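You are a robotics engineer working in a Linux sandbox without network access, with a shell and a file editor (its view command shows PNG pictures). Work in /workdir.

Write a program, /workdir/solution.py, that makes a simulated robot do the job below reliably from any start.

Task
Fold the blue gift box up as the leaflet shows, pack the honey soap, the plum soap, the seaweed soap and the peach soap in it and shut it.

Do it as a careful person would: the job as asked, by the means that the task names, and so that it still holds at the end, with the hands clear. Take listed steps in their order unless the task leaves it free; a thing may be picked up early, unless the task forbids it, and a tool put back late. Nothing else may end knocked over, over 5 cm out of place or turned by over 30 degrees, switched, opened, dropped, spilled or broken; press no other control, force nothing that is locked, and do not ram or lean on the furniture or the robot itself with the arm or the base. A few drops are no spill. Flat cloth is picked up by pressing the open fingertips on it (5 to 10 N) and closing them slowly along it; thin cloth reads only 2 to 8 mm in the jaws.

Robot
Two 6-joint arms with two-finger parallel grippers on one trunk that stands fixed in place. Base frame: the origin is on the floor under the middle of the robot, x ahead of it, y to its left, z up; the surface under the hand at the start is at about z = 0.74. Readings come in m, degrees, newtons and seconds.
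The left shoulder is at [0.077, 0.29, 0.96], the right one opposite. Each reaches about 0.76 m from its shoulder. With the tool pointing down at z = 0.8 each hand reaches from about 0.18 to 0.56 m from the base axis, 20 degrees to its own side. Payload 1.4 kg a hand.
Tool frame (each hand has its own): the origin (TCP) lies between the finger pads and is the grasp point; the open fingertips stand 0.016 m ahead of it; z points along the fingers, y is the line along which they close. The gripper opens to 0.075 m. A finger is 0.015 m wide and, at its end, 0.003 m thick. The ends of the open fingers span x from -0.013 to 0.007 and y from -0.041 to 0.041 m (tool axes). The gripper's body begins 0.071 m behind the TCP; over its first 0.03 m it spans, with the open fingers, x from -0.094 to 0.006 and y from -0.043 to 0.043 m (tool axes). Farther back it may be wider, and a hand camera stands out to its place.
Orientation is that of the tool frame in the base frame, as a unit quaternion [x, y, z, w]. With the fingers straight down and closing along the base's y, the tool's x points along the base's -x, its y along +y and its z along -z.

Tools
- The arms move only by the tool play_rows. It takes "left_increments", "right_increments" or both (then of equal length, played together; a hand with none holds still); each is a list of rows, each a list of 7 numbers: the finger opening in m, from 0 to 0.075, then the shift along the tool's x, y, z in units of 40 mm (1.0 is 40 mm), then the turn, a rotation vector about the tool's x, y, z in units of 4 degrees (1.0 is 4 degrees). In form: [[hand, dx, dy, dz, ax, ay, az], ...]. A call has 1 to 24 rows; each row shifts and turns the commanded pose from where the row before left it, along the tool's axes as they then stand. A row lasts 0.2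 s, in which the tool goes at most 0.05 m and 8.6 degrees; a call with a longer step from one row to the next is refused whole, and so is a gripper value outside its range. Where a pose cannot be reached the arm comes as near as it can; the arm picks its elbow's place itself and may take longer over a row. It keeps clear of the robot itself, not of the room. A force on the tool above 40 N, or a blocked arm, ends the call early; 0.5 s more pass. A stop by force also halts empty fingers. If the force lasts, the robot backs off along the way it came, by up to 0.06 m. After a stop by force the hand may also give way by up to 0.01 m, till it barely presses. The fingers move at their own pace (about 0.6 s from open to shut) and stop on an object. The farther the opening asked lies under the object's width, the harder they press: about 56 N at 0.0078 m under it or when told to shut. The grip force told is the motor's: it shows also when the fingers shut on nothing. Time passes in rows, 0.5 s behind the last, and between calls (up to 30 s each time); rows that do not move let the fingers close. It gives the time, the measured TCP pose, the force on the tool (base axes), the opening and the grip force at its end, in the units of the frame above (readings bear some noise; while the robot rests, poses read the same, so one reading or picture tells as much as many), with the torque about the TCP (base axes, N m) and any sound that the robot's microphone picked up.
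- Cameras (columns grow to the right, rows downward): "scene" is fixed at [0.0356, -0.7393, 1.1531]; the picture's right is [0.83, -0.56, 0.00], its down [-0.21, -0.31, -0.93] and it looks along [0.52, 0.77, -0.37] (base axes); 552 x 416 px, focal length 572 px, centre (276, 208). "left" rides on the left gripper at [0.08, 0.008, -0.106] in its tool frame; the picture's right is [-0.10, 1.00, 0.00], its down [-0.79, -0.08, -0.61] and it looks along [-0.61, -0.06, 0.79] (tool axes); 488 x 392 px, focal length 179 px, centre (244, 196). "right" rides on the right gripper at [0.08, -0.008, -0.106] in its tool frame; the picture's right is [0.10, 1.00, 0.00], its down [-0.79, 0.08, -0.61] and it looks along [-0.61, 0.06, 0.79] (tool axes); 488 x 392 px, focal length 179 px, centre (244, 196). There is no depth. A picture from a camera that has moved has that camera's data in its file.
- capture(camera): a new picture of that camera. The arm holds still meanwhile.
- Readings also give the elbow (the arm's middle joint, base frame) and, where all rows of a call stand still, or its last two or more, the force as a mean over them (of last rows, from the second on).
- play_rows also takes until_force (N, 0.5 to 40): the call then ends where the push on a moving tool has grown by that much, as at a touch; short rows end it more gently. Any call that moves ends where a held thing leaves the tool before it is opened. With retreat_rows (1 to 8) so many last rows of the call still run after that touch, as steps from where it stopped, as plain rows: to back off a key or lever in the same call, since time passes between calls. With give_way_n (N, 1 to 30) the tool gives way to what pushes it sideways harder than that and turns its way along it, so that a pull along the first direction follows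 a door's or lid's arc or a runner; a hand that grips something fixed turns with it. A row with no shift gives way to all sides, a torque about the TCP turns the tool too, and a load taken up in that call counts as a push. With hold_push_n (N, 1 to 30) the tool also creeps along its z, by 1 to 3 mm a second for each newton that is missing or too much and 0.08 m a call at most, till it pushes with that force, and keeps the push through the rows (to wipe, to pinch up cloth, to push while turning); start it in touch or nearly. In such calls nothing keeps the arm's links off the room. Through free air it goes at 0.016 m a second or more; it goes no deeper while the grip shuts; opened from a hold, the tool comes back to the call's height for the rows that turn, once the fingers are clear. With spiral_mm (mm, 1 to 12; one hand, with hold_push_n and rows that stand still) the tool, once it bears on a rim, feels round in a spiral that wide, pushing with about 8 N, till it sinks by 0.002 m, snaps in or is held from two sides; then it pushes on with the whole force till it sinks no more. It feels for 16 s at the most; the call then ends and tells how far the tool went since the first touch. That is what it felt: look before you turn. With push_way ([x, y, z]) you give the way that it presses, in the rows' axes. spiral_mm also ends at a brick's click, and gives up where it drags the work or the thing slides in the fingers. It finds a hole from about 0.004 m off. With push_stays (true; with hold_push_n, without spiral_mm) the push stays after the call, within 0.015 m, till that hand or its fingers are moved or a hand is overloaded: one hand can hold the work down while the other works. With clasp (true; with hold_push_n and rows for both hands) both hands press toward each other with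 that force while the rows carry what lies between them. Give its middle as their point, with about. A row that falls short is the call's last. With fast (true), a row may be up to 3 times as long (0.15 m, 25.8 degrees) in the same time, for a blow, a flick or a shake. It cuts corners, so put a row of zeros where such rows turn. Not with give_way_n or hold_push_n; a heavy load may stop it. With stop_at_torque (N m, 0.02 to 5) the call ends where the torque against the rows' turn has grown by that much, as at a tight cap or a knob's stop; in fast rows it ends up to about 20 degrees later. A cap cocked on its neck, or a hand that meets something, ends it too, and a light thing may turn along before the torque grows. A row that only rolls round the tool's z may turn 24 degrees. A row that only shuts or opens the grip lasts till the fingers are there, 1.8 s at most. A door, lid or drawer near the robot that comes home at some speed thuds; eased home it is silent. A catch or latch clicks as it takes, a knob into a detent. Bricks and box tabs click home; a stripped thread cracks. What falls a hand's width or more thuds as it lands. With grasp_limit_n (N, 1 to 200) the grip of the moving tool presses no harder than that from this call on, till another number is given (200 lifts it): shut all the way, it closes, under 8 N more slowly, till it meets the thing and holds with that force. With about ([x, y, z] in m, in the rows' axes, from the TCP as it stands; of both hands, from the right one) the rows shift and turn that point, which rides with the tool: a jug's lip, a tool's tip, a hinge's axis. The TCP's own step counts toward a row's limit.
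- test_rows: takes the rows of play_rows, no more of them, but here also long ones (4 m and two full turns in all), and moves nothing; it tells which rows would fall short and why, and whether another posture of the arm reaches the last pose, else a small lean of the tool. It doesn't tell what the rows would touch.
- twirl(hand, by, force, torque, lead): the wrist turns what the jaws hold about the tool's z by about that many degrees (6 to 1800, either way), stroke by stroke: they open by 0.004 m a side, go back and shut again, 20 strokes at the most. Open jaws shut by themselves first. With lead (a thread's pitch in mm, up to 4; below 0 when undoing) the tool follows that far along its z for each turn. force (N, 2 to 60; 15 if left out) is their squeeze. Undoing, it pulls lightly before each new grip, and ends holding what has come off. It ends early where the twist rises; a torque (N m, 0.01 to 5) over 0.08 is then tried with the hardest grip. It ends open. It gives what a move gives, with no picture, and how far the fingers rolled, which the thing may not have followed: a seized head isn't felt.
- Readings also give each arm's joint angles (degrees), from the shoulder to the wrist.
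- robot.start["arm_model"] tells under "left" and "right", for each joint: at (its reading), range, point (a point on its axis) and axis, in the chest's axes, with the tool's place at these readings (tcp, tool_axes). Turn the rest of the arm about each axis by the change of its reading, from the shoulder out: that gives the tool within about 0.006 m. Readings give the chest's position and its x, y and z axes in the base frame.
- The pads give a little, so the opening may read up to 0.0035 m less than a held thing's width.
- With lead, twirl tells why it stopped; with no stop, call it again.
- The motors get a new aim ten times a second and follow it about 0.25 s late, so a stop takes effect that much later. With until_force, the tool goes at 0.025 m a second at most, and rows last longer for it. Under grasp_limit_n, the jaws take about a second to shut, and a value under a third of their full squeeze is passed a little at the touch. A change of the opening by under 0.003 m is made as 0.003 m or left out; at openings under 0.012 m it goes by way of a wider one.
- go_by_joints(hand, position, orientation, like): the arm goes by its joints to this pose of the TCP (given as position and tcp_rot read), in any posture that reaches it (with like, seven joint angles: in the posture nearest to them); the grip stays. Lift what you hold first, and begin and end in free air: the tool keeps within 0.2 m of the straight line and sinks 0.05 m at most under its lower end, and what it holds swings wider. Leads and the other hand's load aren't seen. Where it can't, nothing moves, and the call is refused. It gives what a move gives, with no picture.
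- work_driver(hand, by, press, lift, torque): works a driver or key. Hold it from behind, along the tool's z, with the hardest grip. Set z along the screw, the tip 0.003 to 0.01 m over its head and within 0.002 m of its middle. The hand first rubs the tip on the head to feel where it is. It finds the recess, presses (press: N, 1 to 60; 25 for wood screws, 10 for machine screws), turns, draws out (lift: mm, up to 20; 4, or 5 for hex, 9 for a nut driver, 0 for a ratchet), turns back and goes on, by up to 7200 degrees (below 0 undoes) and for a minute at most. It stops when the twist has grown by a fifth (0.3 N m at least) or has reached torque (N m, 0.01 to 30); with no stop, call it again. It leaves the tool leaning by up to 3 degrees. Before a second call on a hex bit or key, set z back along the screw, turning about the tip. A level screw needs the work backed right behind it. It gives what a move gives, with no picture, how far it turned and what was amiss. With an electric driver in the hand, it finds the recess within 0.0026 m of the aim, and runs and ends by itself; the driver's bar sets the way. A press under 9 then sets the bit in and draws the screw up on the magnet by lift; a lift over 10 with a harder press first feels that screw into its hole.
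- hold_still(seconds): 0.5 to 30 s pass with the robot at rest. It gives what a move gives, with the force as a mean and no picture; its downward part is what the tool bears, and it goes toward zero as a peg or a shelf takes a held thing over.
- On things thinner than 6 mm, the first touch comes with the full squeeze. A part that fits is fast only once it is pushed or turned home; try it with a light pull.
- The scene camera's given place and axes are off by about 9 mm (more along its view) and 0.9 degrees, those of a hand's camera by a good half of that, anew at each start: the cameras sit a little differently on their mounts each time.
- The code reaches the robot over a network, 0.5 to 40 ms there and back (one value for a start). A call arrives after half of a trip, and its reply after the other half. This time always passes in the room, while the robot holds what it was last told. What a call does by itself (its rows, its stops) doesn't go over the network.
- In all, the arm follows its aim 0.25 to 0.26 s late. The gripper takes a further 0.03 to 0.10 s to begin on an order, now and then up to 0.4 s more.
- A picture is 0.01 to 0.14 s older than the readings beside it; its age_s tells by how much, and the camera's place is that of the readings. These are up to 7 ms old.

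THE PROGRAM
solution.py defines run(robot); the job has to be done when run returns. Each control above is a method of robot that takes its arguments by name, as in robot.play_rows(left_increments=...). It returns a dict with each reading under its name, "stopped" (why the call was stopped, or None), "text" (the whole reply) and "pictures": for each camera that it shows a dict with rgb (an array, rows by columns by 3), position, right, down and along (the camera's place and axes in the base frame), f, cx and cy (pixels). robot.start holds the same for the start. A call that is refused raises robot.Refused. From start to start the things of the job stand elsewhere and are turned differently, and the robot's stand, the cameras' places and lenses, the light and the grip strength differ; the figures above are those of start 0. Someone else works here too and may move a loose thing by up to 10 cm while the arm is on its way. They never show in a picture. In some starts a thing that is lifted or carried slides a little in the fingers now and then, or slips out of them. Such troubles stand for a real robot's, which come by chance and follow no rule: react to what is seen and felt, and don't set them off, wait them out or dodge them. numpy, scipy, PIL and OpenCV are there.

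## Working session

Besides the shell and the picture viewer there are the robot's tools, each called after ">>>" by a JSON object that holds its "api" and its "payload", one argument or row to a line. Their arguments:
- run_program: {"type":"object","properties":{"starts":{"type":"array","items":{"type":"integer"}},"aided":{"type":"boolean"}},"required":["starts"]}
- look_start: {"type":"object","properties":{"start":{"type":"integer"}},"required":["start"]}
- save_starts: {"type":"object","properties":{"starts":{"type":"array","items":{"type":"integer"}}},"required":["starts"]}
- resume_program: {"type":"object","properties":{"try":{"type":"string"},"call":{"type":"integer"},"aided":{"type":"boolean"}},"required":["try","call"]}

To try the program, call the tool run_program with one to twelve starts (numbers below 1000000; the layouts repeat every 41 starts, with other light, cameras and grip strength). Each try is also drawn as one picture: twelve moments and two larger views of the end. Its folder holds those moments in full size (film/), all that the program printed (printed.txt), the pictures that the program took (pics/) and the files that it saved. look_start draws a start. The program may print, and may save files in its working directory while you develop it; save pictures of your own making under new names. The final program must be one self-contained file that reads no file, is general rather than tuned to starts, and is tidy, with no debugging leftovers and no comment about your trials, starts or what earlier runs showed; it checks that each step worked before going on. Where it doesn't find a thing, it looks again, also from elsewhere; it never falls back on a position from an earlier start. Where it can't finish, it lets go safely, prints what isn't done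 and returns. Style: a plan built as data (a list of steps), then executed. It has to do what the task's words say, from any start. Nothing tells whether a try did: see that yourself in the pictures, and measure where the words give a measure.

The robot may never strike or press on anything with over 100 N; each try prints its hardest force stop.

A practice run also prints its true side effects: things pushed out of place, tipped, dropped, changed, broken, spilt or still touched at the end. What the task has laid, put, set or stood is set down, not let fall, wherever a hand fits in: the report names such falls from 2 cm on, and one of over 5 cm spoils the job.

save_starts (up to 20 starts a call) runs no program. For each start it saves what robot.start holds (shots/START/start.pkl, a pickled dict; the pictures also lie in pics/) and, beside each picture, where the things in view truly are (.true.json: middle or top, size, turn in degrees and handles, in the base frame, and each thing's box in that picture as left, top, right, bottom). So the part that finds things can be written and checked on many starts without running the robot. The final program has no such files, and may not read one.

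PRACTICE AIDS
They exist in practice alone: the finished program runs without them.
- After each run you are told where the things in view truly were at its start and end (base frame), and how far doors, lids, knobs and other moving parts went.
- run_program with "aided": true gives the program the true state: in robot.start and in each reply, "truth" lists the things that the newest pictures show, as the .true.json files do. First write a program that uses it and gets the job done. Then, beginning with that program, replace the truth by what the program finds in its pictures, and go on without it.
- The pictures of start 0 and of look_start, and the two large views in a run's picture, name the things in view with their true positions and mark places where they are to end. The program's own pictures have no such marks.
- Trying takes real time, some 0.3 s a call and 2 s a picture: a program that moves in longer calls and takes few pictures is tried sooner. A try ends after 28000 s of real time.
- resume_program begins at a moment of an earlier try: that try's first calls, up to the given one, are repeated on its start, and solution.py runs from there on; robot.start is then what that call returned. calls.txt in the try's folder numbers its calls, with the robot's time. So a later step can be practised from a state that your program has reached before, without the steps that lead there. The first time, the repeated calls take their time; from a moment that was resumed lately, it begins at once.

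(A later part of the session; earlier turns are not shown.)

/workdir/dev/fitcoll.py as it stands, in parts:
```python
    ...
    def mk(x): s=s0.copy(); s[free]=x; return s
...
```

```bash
    press(job, 'left', (0.04, 0.064), lean(33, 5, 90), 20)
    job.move(hand, [job.way(hand, p, lean(27, 13, 90)) for p in ((-0.11, 0.1, 0.1), (-0.128, 0.05, 0.07), (-0.125, 0.05, 0.018))])
    job.move(hand, [edge(a) for a in (35, 55, 70)] + [face(a, 3) for a in (85, 100, 115, 130)] + [face(145, 6), face(160, 14)], step=0.012)
    job.move(hand, face(172, 24), step=0.012)
    job.move(hand, [face(a) for a in (150, 130, 115)], step=0.012, newton=5)
    bear(job, 'left', 3)
    job.move(hand, [face(a) for a in range(100, 69, -15)], step=0.012)
    job.move(hand, [job.way(hand, p, lean(27, 13, 90)) for p in ((-0.085, 0.05, 0.05), (-0.1, 0.09, 0.09))])
    back_off(job, 'left', 0.04, 0.07)
    park(job, *HANDS)
    job.look({'front': (90, 40, 120), 'left front ear': (-39, -70, 20), 'right front ear': (-39, -70, 20), 'back': (job.sight['back'],)})
    job.expect('front', 78, 105)


'''+fn('wall_axes')+fn('on_front')+'''def hold_front(job, hand):
    angle = job.sight['front']
    job.move(hand, [on_front(job, hand, angle, 0.035, back) for back in (0.09, 0.05)])
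    job.move(hand, on_front(job, hand, angle, 0.035), step=0.012)
    job.pinch(hand, on_front(job, hand, angle), 15)
    job.move(hand, on_front(job, hand, angle, force=8))


def release(job, hand):
    now = job.rig.way[hand].but(push=(0, 0, 0))
    job.move(hand, [now] + [now.but(grip=0.025)] * 2, newton=6)
    back_off(job, hand, 0.06, 0.02)
    park(job, hand)
    job.look()


'''+old[old.index('EAR_LEANS = '):old.index('def fold_ear')]+'''def fold_ear(job, hand, wall):
    holder, ear = OTHER[hand], '%s %s ear' % (hand, wall)
    rest, (knots, *turns) = job.sight[wall], EAR_LEANS[wall]

    def slant(a):
        return np.interp(a, (-30, -8), (89, 77)) if wall == 'front' else np.interp(a, (100, 176), (rest, 42))

    def at(a, force=0):
        crease, up, normal = wall_axes(wall, slant(a))
        crease = crease - 0.0935 * INWARD + np.interp(a, (-50, 0), (0.034, 0.026)) * up
        radius = 0.031 / cos(a) if a < 30 else 0.036
        return swing(job, hand, crease, INWARD, a, radius, lean(*(np.interp(a, knots, t) for t in turns)), 0, force, normal=normal)

    first = -58 if wall == 'front' else -27
    start = at(first)
    above = 0.055 * UP if wall == 'front' else -0.05 * start.R[:, 2]
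    job.move(hand, [start.but(above + 0.02 * UP), start.but(above), start])
    sweep = [a for a in (-45, -30, -19, -8, *range(15, 136, 20)) if a > first]
    ways = {hand: [at(a, 1) for a in sweep]}
    if wall == 'front':
        ways[holder] = [on_front(job, holder, slant(a), force=8) for a in sweep]
    job.rig.move(ways, step=0.01)
    job.move(hand, [at(a, 1.4) for a in (150, 165, 176)], step=0.01)
    job.move(hand, [at(a) for a in range(150, 74, -15)], step=0.015)
    back_off(job, hand, 0.06, 0.05)
    if wall == 'front':
        job.move(holder, on_front(job, holder, 90, force=8), turn=5)
    park(job, hand)
    job.look({wall: (89,) if wall == 'front' else (min(rest, 50), 20, 90), 'lid': (job.sight['lid'],), ear: (90, -60, 130)})
    job.expect(ear, 72, 125)


'''+fn('lid_hinge')+'''def hold_ear(job, hand):
    """Takes a back ear and draws the back wall upright by it."""
    rest = job.sight['back']

    def at(wall, grip=0.0, back=0.0, push=(0, 0, 0), out=0):
        crease, up, normal = wall_axes('back', wall)
        R = lean(out, wall - rest - 3 + 250 * back)
        return job.way(hand, crease - 0.0935 * INWARD + 0.04 * up + 0.034 * normal - back * R[:, 2], R, grip, vec(0, 0, 0), push)

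    job.move(hand, [at(rest, 0.035, back) for back in (0.08, 0.045)])
    job.move(hand, at(rest, 0.035), step=0.012)
    job.pinch(hand, at(rest), 45)
    job.move(hand, [at(a, push=(-1, 0, -2)) for a in np.linspace(rest, 92, 6)] + [at(92, push=(-1, 0, -13), out=-3)], step=0.008, turn=5)
    job.look({'back': (90, 40, 110), 'lid': (job.sight['lid'],), hand + ' back ear': (90,)})
    job.expect('back', 82, 102)


def flatten_wing(job, hand):
    rest, wing = job.sight['back'] + job.sight['lid'], hand + ' wing'

    def at(a, lid, force=0):
        slope, normal = vec(cos(lid), 0, sin(lid)), vec(-sin(lid), 0, cos(lid))
        R = lean(np.interp(a, (-50, 0), (42, 35)), np.interp(a, (-50, 0), (35, 25)), 60)
        return swing(job, hand, lid_hinge(90) - 0.0878 * INWARD + 0.064 * slope, INWARD, a, 0.032, R, 0, -force, normal=normal)

    start = at(job.sight[wing] + 45, rest)
    job.move(hand, [start.but(-0.05 * start.R[:, 2] + 0.02 * UP), start])
    job.move(hand, [at(job.sight[wing], rest), at(0, rest - 8, 0.5), at(-25, rest - 16, 0.5), at(-48, rest - 24, 0.5)], step=0.01)
    job.move(hand, [at(-20, rest - 12), at(20, rest)], step=0.015)
    park(job, hand)
    job.look({'lid': (job.sight['lid'], -15, 40), wing: (-15, -50, 70)})
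    job.expect(wing, -50, 8)


def roll_side(job, hand):
    """Lifts a side wall from below, and curls its inner wall over the ears with the opening fingers."""
    crease, R = vec(-0.012, WIDTH, 0), lean(52, 10)

    def jaws(fold, part=1.0):
        low, pitch, x = (np.interp(fold, (50, 120), v) for v in ((0.044, 0.026), (25, 36), (-0.012, 0.005)))
        y, z = 0.004 + 0.042 * sin(fold), 0.062 + 0.042 * cos(fold) - low
        grip = part * math.hypot(y, z)
        return job.way(hand, (x, WIDTH + 0.002, low), lean(math.degrees(math.atan2(z, y)), pitch), grip,
                       vec(0.002, grip / 2, 0.016), INWARD - np.interp(fold, (50, 90), (0, 2)) * UP)

    job.move(hand, [job.way(hand, (-0.012, y, z), R) for y, z in ((0.2, 0.12), (0.24, 0.09), (0.24, 0.02), (0.235, 0.009))], step=0.02)
    job.move(hand, [job.way(hand, (-0.012, y, 0.008), R, push=1.5 * INWARD) for y in (0.19, 0.15)]
             + [swing(job, hand, crease, INWARD, a, 0.044, lean(np.interp(a, (20, 80), (52, 70)), 10 + a / 6), 0, 1.3)
                for a in (15, 35, 55, 75, 86)], step=0.012)
    job.move(hand, [jaws(28, part) for part in np.linspace(0.1, 1, 8)], grasp_limit_n=45)
    job.move(hand, [jaws(a) for a in range(32, 113, 4)])
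    job.look({hand + ' outer': (88,), hand + ' top': (50,), hand + ' inner': (65,)}, moved=0.005)


def seat_side(job, hand):
    """Bears on the wall's ridge with the palm and squeezes the wall till its tabs click."""
    rig, ridge = job.rig, vec(-0.026, WIDTH - 0.0025, 0.064)

    def palm(out, force, grip, gap=0.003, lift=0.0):
        return job.way(hand, ridge + lift * UP, rx(-out) @ lean(0, 47), grip, vec(0.007, grip / 2 - gap, -0.06),
                       force * (sin(out / 2) * INWARD - UP))

    def clicked(ways, **options):
        job.move(hand, ways, **options)
        return rig.clicks >= 2

    rig.clicks = 0
    job.move(hand, [palm(24, 0, 0.052, 0.026, 0.006), palm(24, 5, 0.052, 0.026)], step=0.005, turn=4, grasp_limit_n=25)
    job.move(hand, [palm(24, 22, 0.052, 0.026)] + [palm(24 - k, 23, 0.052 - 0.003 * k, 0.026) for k in range(1, 7)])
    job.move(hand, [palm(18, 0, 0.034, 0.026, 0.004), palm(8, 0, 0.024, 0.011, 0.005), palm(0, 0, 0.013, 0.006, 0.005)]
             + [palm(0, 0, 0, 0, 0.005)] * 4, newton=5, turn=4)
    ridge[1] = abs(job.local(rig.point(hand))[1])
    for force in (20, 24, 24, 28, 28, 28):
        if (clicked([palm(0, 3, 0.014), palm(0, force, 0.014)]) or clicked([palm(0, force, g) for g in (0.011, 0.008, 0, 0, 0, 0)])
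                or clicked([palm(0, force, 0.014)] * 3 + [palm(0, 3, 0.014)], newton=4)):
            break
    else:
        raise Trouble('the %s wall did not click' % hand)
    job.move(hand, [palm(0, 3, 0.006)] * 2 + [palm(0, 14, 0, 0)] * 3, grasp_limit_n=20, newton=5)
    for fold in ('outer', 'top', 'inner', 'front ear', 'back ear'):
        job.sight[hand + ' ' + fold] = 90


# Packing
def find_soap(job, name):
    """Looks along both sides till the soap shows. Returns the hand for it, where it lies and the view."""
    hands = HANDS if list(SOAPS).index(name) % 2 == 0 else HANDS[::-1]
    for shift in ((0, 0, 0), (0.06, 0.08, 0), (-0.06, 0.03, 0.03)):
        for hand in hands:
            view = view_side(job, hand, shift)
            soap = SoapFinder([view], name).lying([BOARD])
            if soap is not None and soap[1] * SIDE[hand] > 0:
                return hand, soap, view
    raise Trouble('the %s soap is not to be seen' % name)


def pack(job, name):
    for _ in range(4):
        hand, soap, view = find_soap(job, name)
        slot = (max if hand == 'left' else min)(job.slots)
        puts = [job.way(hand, (0.001, slot * SIDE[hand], CARD + 0.004), lean(out, 0, 90), at=PAD) for out in (5, 15, 25, -5, -15)]
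        put = pick(job, hand, name, soap, [view], puts)
        if put and stow(job, hand, name, put, vec(0.001, slot, CARD + 0.009)):
            job.slots.remove(slot)
            return
    raise Trouble('the %s soap could not be packed' % name)


def stow(job, hand, name, put, goal):
    """Carries a soap over the box's side, sees how it sits in the fingers and sets its middle down at goal."""
    gates = [job.way(hand, (x, y, 0.09), lean(10, 0, 75), at=PAD) for x, y in ((-0.01, 0.25), (-0.015, 0.12))]
    job.move(hand, [*gates, put.but(0.075 * UP)], step=0.025)
    if not holds_soap(job, hand):
        job.move(hand, gates[::-1])
        return False
    view = job.look(moved=0.005)[CAMERAS.index(hand)]
    origin, axes = job.sight.pose()
    p, R = job.rig.pose(hand)[:2]

    def held(x):
        return p + R @ (x[0], 0, x[1]), R @ ry(x[2]) @ put.R.T @ axes

    _, quality, x = SoapFinder([view], name).refine(held, PAD[[0, 2, 1]] - (0, 0.005, 0), (0.003, 0.003, 6))
    middle = vec(x[0], 0, x[1]) if quality > 0.3 else PAD - (0, 0, 0.005)
    put = Way(origin + axes @ goal, axes @ ry(-4) @ axes.T @ put.R, at=middle)
    follow(job, hand, [put.but(0.05 * UP), put.but(0.024 * UP)])
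    set_down(job, hand, job.rig.way[hand].but(-0.024 * UP), 0.064)
    job.move(hand, [gate.but(grip=0.064) for gate in gates[::-1]])
    return True


# Shutting
'''+fn('lid_axes')+fn('on_tuck')+'''def hold_tuck(job, hand):
    park(job, *HANDS)
    job.look({'lid': (job.sight['lid'], -15, 40), 'tuck': (job.sight['tuck'],)})
    lid = job.sight['lid'] + 6
    job.move(hand, [on_tuck(job, hand, lid, 0, 0.07, back) for back in (0.08, 0.04)])
    job.move(hand, on_tuck(job, hand, lid, 0, 0.07), step=0.015)
    job.pinch(hand, on_tuck(job, hand, lid, 0), 40)
    job.move(hand, [on_tuck(job, hand, lid, 0, force=4), on_tuck(job, hand, 8, 0, force=4), on_tuck(job, hand, 8, 0, force=6)], turn=5)
    job.look({'lid': (8, -15, 40), 'tuck': (0,)})


def fold_tuck(job, hand):
    job.move(hand, [on_tuck(job, hand, lid, a, force=5) for lid, a in ((2, 20), (-4, 40), (-10, 60), (-14, 80), (-15, 98))])
    job.move(hand, [on_tuck(job, hand, lid, a, force=3) for lid, a in ((-8, 75), (4, 50))])
    job.sight['tuck'] = 45


def fold_wing(job, hand):
    crease, up, normal = lid_axes(job.sight['lid'])

    def edge(a, radius):
        return radius * (sin(a) * normal - cos(a) * INWARD)

    def at(a, force=0, gap=0.0):
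        reach = edge(a, 0.031) if a > 45 else edge(a, 0.046) - edge(45, 0.015)
        onto = edge(max(a, 45) + 90, 1)
        R = rz(-np.interp(a, (45, 110, 170), (45, 68, 55))) @ lean(0, np.interp(a, (45, 110), (58, 70)))
        return job.way(hand, crease + 0.054 * up - 0.0878 * INWARD + reach - (0.004 + gap) * onto, R, push=force * onto)

    start = at(-14, gap=0.008)
    aside = start.but(sideways(job, hand, 0.035))
    job.move(hand, [aside.but(-0.06 * start.R[:, 2]), aside, start], step=0.02)
    job.move(hand, [at(a, 1.2 * (a > 0)) for a in (-5, 10, 25, 45, 60)] + [at(a, 1.6) for a in (80, 100, 120, 140)], step=0.01)
    job.move(hand, [at(160, 2), at(176, 3)], step=0.01)
    job.move(hand, [at(a) for a in (150, 125, 100, 75)] + [at(60, gap=0.02)], step=0.015)
    back_off(job, hand, 0.06, 0.02)
    job.look({'lid': (job.sight['lid'],), hand + ' wing': (89, -30, 120)})
    job.expect(hand + ' wing', 81, 110)


def sideways(job, hand, by):
    return job.sight.pose()[1] @ (0, SIDE[hand] * by, 0)


def free_tuck(job, hand):
    now = job.rig.way[hand].but(push=(0, 0, 0))
    job.move(hand, [now] + [now.but(grip=0.04)] * 3 + [now.but(sideways(job, hand, 0.08), grip=0.04)], newton=6)


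def shut_lid(job, hand):
    """The front finger folds the tuck, the jaws take lid and tuck as a wedge and lead it in, the rear finger presses home."""
    park(job, *HANDS)
    job.look({'lid': (0, -15, 40), 'tuck': (45, 0, 100)})
    job.expect('tuck', 28, 100)
    rest, wedge = job.sight['lid'], 0.041

    def astride(lid, tuck, grip, down=0.0, press=0.0):
        crease, up, normal = lid_axes(lid)
        _, along, inward = lid_axes(lid + tuck)
        p = crease + 0.11 * up + 0.036 * along - CARD * inward - 0.015 * INWARD
        return job.way(hand, p, lean(28, max(2, lid - 28), 90), grip, vec(0.002, -grip / 2, 0.016), press * normal - down * up)

    def on_top(lid, pitch, grip, press=0.0, lift=0.0):
        crease, up, normal = lid_axes(lid)
        p = crease + 0.076 * up - CARD * normal - 0.015 * INWARD + lift * UP
        return job.way(hand, p, lean(28, pitch, 90), grip, vec(0.002, grip / 2, 0.016), press * normal)

    start = astride(rest, 30, 0.05)
    job.move(hand, [start.but(sideways(job, hand, 0.13) + (-0.02, 0, 0.02)), start], grasp_limit_n=200)
    follow(job, hand, [astride(*a) for a in ((rest, 55, 0.05, 0.5), (rest + 2, 78, 0.05, 2), (8, 100, 0.05, 2.8),
                                             (17, 110, 0.047, 2.8, 0.6), (25, 114, 0.044, 2.8, 0.8), (28, 115, wedge, 2.8, 0.9))], step=0.01)
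    follow(job, hand, [astride(lid, 115, wedge, down, 1) for lid, down in ((33, 2), (40, 1.2))], step=0.006)
    follow(job, hand, [astride(lid, 115, wedge, 0.8, 1) for lid in (48, 56)], step=0.006)
    follow(job, hand, [astride(lid, 115, wedge, 0.6, 1) for lid in (63, 70)], step=0.005)
    job.move(hand, [on_top(71, pitch, grip, 2) for pitch, grip in ((32, wedge), (22, 0.045), (12, 0.05), (8, 0.06))], step=0.005, turn=4)
    job.move(hand, [on_top(80, 8, 0.06, 2), on_top(90, 14, 0.06, 3), on_top(90, 14, 0.06, 5)], step=0.005)
    job.move(hand, [on_top(90, 14, 0.06), on_top(90, 14, 0.06, lift=0.08)], step=0.01)
    park(job, hand)
    job.look({'lid': (88, 0, 93), 'tuck': (90,)})
    job.expect('lid', 83, 97)


PLAN = [
    ('find the blank', survey),
    ('make room on the left', make_room, 'left'),
    ('make room on the right', make_room, 'right'),
    ('slide the blank into place', slide),
    ('lift the right inner wall', pry_side, 'right'),
    ('lift the left inner wall', pry_side, 'left'),
    ('lift the right wing', pry_wing),
    ('lift the back wall', raise_back),
    ('lift the front wall', pinch_front),
    ('fold the back wall up', fold_back),
    ('slide the box into place', slide, False),
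    ('fold the front wall up', fold_front),
    ('hold the front wall', hold_front, 'left'),
    ('fold the right front ear in', fold_ear, 'right', 'front'),
    ('fold the right back ear in', fold_ear, 'right', 'back'),
    ('change hands', hold_front, 'right'),
    ('let go', release, 'left'),
    ('fold the left front ear in', fold_ear, 'left', 'front'),
    ('fold the left back ear in', fold_ear, 'left', 'back'),
    ('hold the back wall upright', hold_ear, 'left'),
    ('let go', release, 'right'),
    ('flatten the right wing', flatten_wing, 'right'),
    ('roll the right wall', roll_side, 'right'),
    ('lock the right wall', seat_side, 'right'),
    ('let go', release, 'left'),
    ('roll the left wall', roll_side, 'left'),
    ('lock the left wall', seat_side, 'left'),
    ('let go', release, 'left'),
    ('let go', release, 'right'),
    *(('pack the %s soap' % name, pack, name) for name in SOAPS),
    ('hold the tuck', hold_tuck, 'right'),
    ('fold the left wing', fold_wing, 'left'),
    ('let go', free_tuck, 'right'),
    ('hold the tuck', hold_tuck, 'left'),
    ('fold the right wing', fold_wing, 'right'),
    ('fold the tuck', fold_tuck, 'left'),
    ('let go', free_tuck, 'left'),
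    ('shut the lid', shut_lid, 'right'),
]
'''
open('dev/steps.py','w').write(new)
E
cat > dev/devtail.py <<'E'


# ---------------------------------------------------------------- development only
import builtins, pickle, base64, traceback, sys, time
np.set_printoptions(precision=4, suppress=True, linewidth=200)
_LOG = open('log.txt', 'w')
def print(*a, **k): builtins.print(*a, file=_LOG, flush=True)
def fold_name(k): return k.replace(' wall top', ' top').replace(' wall', '').replace('lid wing', 'wing').replace('lid tuck', 'tuck').replace('tuck flap', 'tuck')
def short(k): return {'back': 'B', 'front': 'F', 'lid': 'L', 'tuck': 'T'}.get(k) or ''.join(w[0] for w in k.split())
class Proxy:
    def __init__(s, r, n): s._r = r; s.n = n; s.start = r.start; s.Refused = r.Refused; s.T = {}; s.note(r.start)
    def note(s, rep):
        for t in rep.get('truth', []) or []: s.T[fold_name(t['name'].replace('blue gift ', '').replace('box ', ''))] = {**t, 'n': s.n}
        for l in rep['text'].split('\n'):
            if not l.startswith(('t:', 'left_', 'right_', 'chest', 'taken', 'left joints allow', 'right joints allow', 'every row')): print('   NOTE', s.n, l[:150])
    def __getattr__(s, k):
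        def call(**a):
            rep = getattr(s._r, k)(**a); s.n += 1; s.note(rep); return rep
        return call
def truth_folds(r, fresh=3): return {k: t['now'] for k, t in r.T.items() if 'now' in t and t['n'] > r.n - fresh}
def plain(o):
    if isinstance(o, Way): return ('Way', plain(vars(o)))
    if isinstance(o, dict): return {k: plain(v) for k, v in o.items()}
    if isinstance(o, np.ndarray): return ('arr', o.tolist())
    if isinstance(o, (list, tuple)): return (type(o).__name__, [plain(v) for v in o])
    if isinstance(o, np.generic): return o.item()
    return o
def unplain(o):
    if isinstance(o, dict): return {k: unplain(v) for k, v in o.items()}
    if isinstance(o, tuple): return Way(**unplain(o[1])) if o[0] == 'Way' else np.array(o[1]) if o[0] == 'arr' else {'list': list, 'tuple': tuple}[o[0]](unplain(v) for v in o[1])
    return o
def caller():
    f = sys._getframe(2)
    while f.f_code.co_name in ('move', 'arc', 'clicked', 'pinch', 'logged_move', 'logged_look'): f = f.f_back
    return '%s:%d' % (f.f_code.co_name, f.f_lineno)
def readings(rep): return {a: b for a, b in rep.items() if a not in ('pictures', 'truth', 'arm_model', 'text')}
def instrument(job, r):
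    rig, move, look, view = job.rig, job.rig.move, job.look, job.view; rec = dict(views={}, looks=[], model=r.start['arm_model'])
    def save(): pickle.dump(plain(rec), open('looks.pkl', 'wb'))
    def logged_move(ways, **k):
        try: move(ways, **k)
        finally:
            who, seen = caller(), ''
            if job.k in WATCH and r.T:
                old = truth_folds(r, 999); r.capture(camera='scene'); b = r.T['box']
                seen = ' '.join('%s=%.0f' % (short(a), v) for a, v in truth_folds(r, 1).items() if abs(v - old.get(a, 0)) > 1.5) + ' box %s %s %s' % (b['centre'][:2], b['yaw'] + 90, b['tilt'] or '')
            print('  m#%d' % r.n, who, *['%s %s e%s F%s g%.1f' % (h[0], (job.local(rig.way[h].p) * 1000).round().astype(int), ((rig.point(h) - rig.way[h].p) * 1000).round().astype(int), rig.push(h).round().astype(int), rig.opening(h) * 1000) for h in ways], seen)
    def logged_view(camera):
        v = view(camera); pic = rig.last['pictures'][camera]
        rec['views'][r.n] = dict(camera=camera, last=readings(rig.last), pic={k: x for k, x in pic.items() if k != 'rgb'}, errors=dict(job.sight.errors), T=dict(r.T), k=job.k); return v
    def logged_look(folds=(), **k):
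        S = job.sight; before = S.box.copy(); t0 = time.process_time(); views = None
        try: views = look(folds, **k); return views
        finally:
            T = truth_folds(r); rec['looks'].append(dict(n=r.n, k=job.k, who=caller(), before=before, after=S.box.copy(), folds=dict(folds), options=k, truth=T, box=r.T.get('box'))); save()
            bad = {a: v for a, v in T.items() if a in FOLDS and abs(S[a] - v) > 5}; e = ''
            if r.T:
                b = r.T['box']; d = S.box[:3] - (*b['centre'][:2], b['yaw'] + 90); d[2] = wrap(d[2]); e = '%s%s' % ((d * (1000, 1000, 1)).round(1), ' TILT %s' % b['tilt'] if b['tilt'] else '')
            c = S.support(views).sum(1) if views else (1, 0)
            print('  L#%d t%.0f' % (r.n, rig.last['t']), caller(), '(%.0f %.0f %.1f)' % (*S.box[:2] * 1000, wrap(S.box[2])), e, 'q%.2f/%d' % (c[1] / max(c[0], 1), c[0]), *['%s=%.0f' % (short(a), S[a]) for a in dict(folds)], *['!%s %.0f/%.0f' % (short(a), S[a], v) for a, v in bad.items()])
            if HELP:
                for a, v in bad.items():
                    if abs(S[a] - v) > 9: S[a] = v
    rig.move, job.look, job.view = logged_move, logged_look, logged_view
    return save
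def run(robot):
    st = unplain(pickle.loads(base64.b64decode(STATE))) if STATE else None
    r = Proxy(robot, st['n'] if st else 0)
    if st: r.start = {**st['last'], 'arm_model': st['model'], 'pictures': {}}; r.T = st['T']
    job = Job(r); g = job.rig; states = {}; first = 0
    if st:
        g.told, g.way, g.q = st['rig']; vars(job).update(st['job']); vars(job.sight).update(st['sight']); first = [p[0] for p in PLAN].index(st['name']) if FIRST is None and [p[0] for p in PLAN].count(st['name']) == 1 else st['k'] if FIRST is None else FIRST
        for h in HANDS: g.arm[h].errors = job.sight.errors[h][6:]
    save = instrument(job, r)
    for k, (name, action, *args) in enumerate(PLAN + [('end', None)]):
        if k < first: continue
        job.k = k
        states[k] = plain(dict(n=r.n, k=k, name=name, last={**readings(g.last), 'text': ''}, model=r.start['arm_model'], T=r.T, rig=(g.told, g.way, g.q), sight=vars(job.sight), job={a: b for a, b in vars(job).items() if a not in ('rig', 'sight', 'look', 'view')}))
        pickle.dump(states, open('states.pkl', 'wb')); save()
        if k >= STOP or action is None: print('DONE', k, 't%.0f' % g.last['t']); break
        print('STEP', k, name, '#%d' % r.n)
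        try: action(job, *args)
        except Exception as e:
            print('FAILED', repr(e), ''.join(traceback.format_exc().splitlines(True)[1:-1]) if not isinstance(e, Trouble) else [(f.name, f.lineno) for f in traceback.extract_tb(e.__traceback__)[1:-1]][:2])
            for c in CAMERAS: job.view(c)
            print('  END', ' '.join('%s=%.0f' % (short(a), v) for a, v in truth_folds(r).items() if abs(v) > 1), r.T and [r.T['box'][a] for a in ('centre', 'yaw', 'tilt')]); save(); return
        if action is survey: print('  far %.3f' % job.far, *[job.sight.errors[h][6:].round(1) for h in HANDS])
        if action is pack and r.T:
            t, b = r.T[args[0] + ' soap'], r.T['box']; print('  soap', ((vec(*t['centre']) - vec(*b['centre'][:2], BOARD)) @ rz(b['yaw'] + 90) * 1000).round(), wrap(2 * (t['yaw'] - b['yaw'] - 90)) / 2, t['tilt'])
E
cat > dev/mk.py <<'E'
"""mk.py [try step] [stop=N] [first=N] [watch=a,b|a-b] [help=0]: builds the development solution.py"""
import sys, glob, pickle, base64, os
a = [x for x in sys.argv[1:] if '=' not in x]; kw = dict(x.split('=') for x in sys.argv[1:] if '=' in x)
state = ''
if a:
    d = sorted(glob.glob('/workdir/runs/*'))[-1] if a[0] == 'last' else sorted(glob.glob('/workdir/runs/%s*' % a[0]))[0]
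    st = pickle.load(open(d + '/states.pkl', 'rb'))[int(a[1])]; state = base64.b64encode(pickle.dumps(st)).decode()
    print('resume', os.path.basename(d), 'call', st['n'])
parts = kw.get('parts', 'core,model,vision,steps').split(',')
watch = [k for w in kw.get('watch', '').split(',') if w for k in range(int(w.split('-')[0]), int(w.split('-')[-1]) + 1)]
src = ''.join(open('/workdir/dev/%s.py' % p).read() for p in parts + ['devtail']) + '\nSTATE = %r\nSTOP = %s\nFIRST = %s\nWATCH = %s\nHELP = %s\n' % (state, kw.get('stop', 99), kw.get('first'), watch, kw.get('help', 1))
compile(src, 's', 'exec'); open('/workdir/solution.py', 'w').write(src)
E
python3 - <<'E'
s=open('/workdir/dev/dry.py').read()
s=s.replace("exec('\\n'.join(open('/workdir/dev/%s.py' % p).read() for p in ['core', 'model', 'steps'] + ([kw['x_']] if 'x_' in kw else [])))","exec(''.join(open('/workdir/dev/%s.py' % p).read() for p in ['core', 'model', 'vision', 'steps']))")
s=s.replace("job.origin) @ job.axes, job.folds)","job.sight.pose()[0]) @ job.sight.pose()[1], folds())").replace("panel_frames(job.folds)","panel_frames(folds())").replace("- job.origin) @ job.axes)","- job.sight.pose()[0]) @ job.sight.pose()[1])")
s=s[:s.index("OFF = ")]+'''OFF = 0
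class R: start = pickle.load(open('/workdir/shots/0/start.pkl', 'rb')); T = None
Rig = Dry
def folds(): return dict(zip(FOLDS, job.sight.box[3:]))
def look(s, folds=(), **k):
    for f, v in dict(folds).items(): s.sight[f] = v[0]
    return [None] * 3
Job.look = look; Job.view = lambda s, c: None; Job.expect = lambda *a: None
Job.pinch = lambda s, h, w, *a: s.move(h, w.but(grip=0))
holds_soap = lambda *a: True
class SoapFinder:
    def __init__(s, v, n): s.n = n
    def lying(s, f=0): return vec(float(kw.get('sx', .45)), .36 * (1 if s.n in ('honey', 'seaweed') else -1), float(kw.get('sa', 30)), BOARD)
    def refine(s, p, x, st): return 1, 1, x
job = Job(R()); job.sight.box[:3] = [float(kw.get(k, d)) for k, d in (('x', .385), ('y', 0), ('yaw', 0))]; job.far = float(kw.get('far', .7)); a += [0, 99][len(a):]
for K, (name, action, *args) in enumerate(PLAN):
    if K > a[1]: break
    if K >= a[0] and 'q' not in kw: print(K, name)
    if action is survey:
        for p, turn in SURVEY: job.rig.move({hand: at_workplace(hand, p, lean(*turn), OPEN) for hand in HANDS})
    elif action is make_room: view_side(job, args[0])
    else: action(job, *args)
'''
open('/workdir/dev/dry.py','w').write(s)
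E
python3 dev/mk.py; python3 dev/dry.py 0 50 q=1
```

```text
    press 892 {'l palm/left wing': 5}
    bear 901 {'l palm/left wing': 5}
    back_off 897 {'l palm/left wing': 5}
    fold_ear 1120 {'r palm/right wing': 0}
    fold_ear 1121 {'r palm/right wing': 0}
    fold_ear 1122 {'r palm/right wing': 0}
    roll_side 1180 {'r low palm': 25}
    roll_side 1181 {'r low palm': 24, 'r palm/right inner': 6, 'r low cam': 20}
    roll_side 1184 {'r low cam': 22}
    seat_side 1202 {'r low cam': 16, 'r palm/right top': 8}
    seat_side 1203 {'r low cam': 14, 'r palm/right top': 8}
    seat_side 1204 {'r low cam': 15}
    clicked 1198 {'r low cam': 21}
    seat_side 1213 {'r low cam': 21}
    roll_side 1180 {'l low palm': 25}
    roll_side 1181 {'l low palm': 24, 'l palm/left inner': 6, 'l low cam': 20}
    roll_side 1184 {'l low cam': 22}
    seat_side 1202 {'l low cam': 16, 'l palm/left top': 8}
    seat_side 1203 {'l low cam': 14, 'l palm/left top': 8}
    seat_side 1204 {'l low cam': 15}
    clicked 1198 {'l low cam': 21}
    seat_side 1213 {'l low cam': 21}
    release 1089 {'l low cam': 21}
    back_off 897 {'l low cam': 21}
    release 1089 {'r low cam': 21}
    back_off 897 {'r low cam': 21}
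    follow 913 {'l wrist/tuck': 3}
    set_down 883 {'l wrist/tuck': 0, 'l wrist/lid': 5}
    set_down 885 {'l wrist/lid': 5, 'l wrist/tuck': 0}
    follow 913 {'r wrist/tuck': 3}
    set_down 883 {'r wrist/tuck': 0, 'r wrist/lid': 5}
    set_down 885 {'r wrist/lid': 5, 'r wrist/tuck': 0}
    follow 913 {'l wrist/tuck': 6}
    set_down 883 {'l wrist/tuck': 3}
    set_down 885 {'l wrist/tuck': 3}
    follow 913 {'r wrist/tuck': 6}
    set_down 883 {'r wrist/tuck': 3}
    set_down 885 {'r wrist/tuck': 3}
    fold_tuck 1292 {'l J4': 0}
    fold_tuck 1293 {'l J4': 7}
    follow 913 {'r palm/tuck': 2}
    follow 913 {'r palm/tuck': 7}
```

```bash
cd /workdir
for a in "x=.54 y=.10 yaw=181 far=.73" "x=.535 y=.09 yaw=121 far=.745" "x=.43 y=.09 yaw=113 far=.645" "x=.46 y=-.07 yaw=141 far=.68" "x=.344 y=.14 far=.67" "x=.415 y=-.05 yaw=-41 far=.68" "x=.5 y=.105 yaw=-132 far=.7" "x=.444 y=.14 far=.76"; do echo "== $a"; python3 dev/dry.py 3 3 q=1 $a; done; echo; python3 dev/dry.py 3 11 q=1 x=.316 y=.03 yaw=-14 far=.617; for a in "sx=.6 sa=0" "sx=.6 sa=90" "sx=.25 sa=60" "sx=.62 sa=130"; do echo "== $a"; python3 dev/dry.py 29 30 q=1 $a | grep -v wrist/; done
```

```text
== x=.54 y=.10 yaw=181 far=.73
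== x=.535 y=.09 yaw=121 far=.745
== x=.43 y=.09 yaw=113 far=.645
== x=.46 y=-.07 yaw=141 far=.68
== x=.344 y=.14 far=.67
== x=.415 y=-.05 yaw=-41 far=.68
== x=.5 y=.105 yaw=-132 far=.7
== x=.444 y=.14 far=.76

    pinch_front 1011 {'r near': 160}
    <lambda> 73 {'r near': 169}
    pinch_front 1015 {'r near': 148}
    pinch_front 1019 {'r near': 142}
    drag 787 {'r palm/right wing': 1}
    drag 788 {'r palm/right wing': 3}
    drag 789 {'r palm/right wing': 0, 'l palm/left wing': 0, 'l palm/lid': 0, 'r palm/lid': 0, 'l wrist/tuck': 3, 'r wrist/tuck': 3, 'r wrist/right wing': -1}
    drag 792 {'l wrist/tuck': 3, 'r wrist/tuck': 3, 'r wrist/right wing': -1}
    drag 792 {'l wrist/tuck': 3, 'r wrist/tuck': 3, 'r wrist/right wing': -1}
    drag 792 {'l wrist/tuck': 3, 'r wrist/tuck': 3, 'r wrist/right wing': -1}
    drag 794 {'l wrist/tuck': 3, 'r wrist/tuck': 3, 'r wrist/right wing': -1, 'r palm/right wing': 1, 'l palm/lid': 0, 'r palm/lid': 0}
    slide 780 {'r palm/right wing': 4}
    press 892 {'l palm/left wing': 5}
    bear 901 {'l palm/left wing': 5}
    back_off 897 {'l palm/left wing': 5}
== sx=.6 sa=0
    pick 860 {'l IK': -16, 'l J4': 0}
    follow 913 {'l IK': -12, 'l J4': 0}
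    follow 913 {'l IK': -9, 'l J4': 0}
    pick 873 {'l IK': -6, 'l J4': 3}
    pick 874 {'l IK': -18, 'l J4': 0}
    pick 860 {'r IK': -11, 'r J4': 0}
    follow 913 {'r IK': -9, 'r J4': 7}
    follow 913 {'r IK': -7, 'r J4': 9}
    pick 873 {'r IK': -4, 'r J4': 10}
    pick 874 {'r IK': -11, 'r J4': 0}
== sx=.6 sa=90
== sx=.25 sa=60
    follow 913 {'l near': 151}
    pick 873 {'l near': 151}
    pick 874 {'l near': 151}
    follow 913 {'r near': 143}
    pick 873 {'r near': 143}
    pick 874 {'r near': 143}
== sx=.62 sa=130
```

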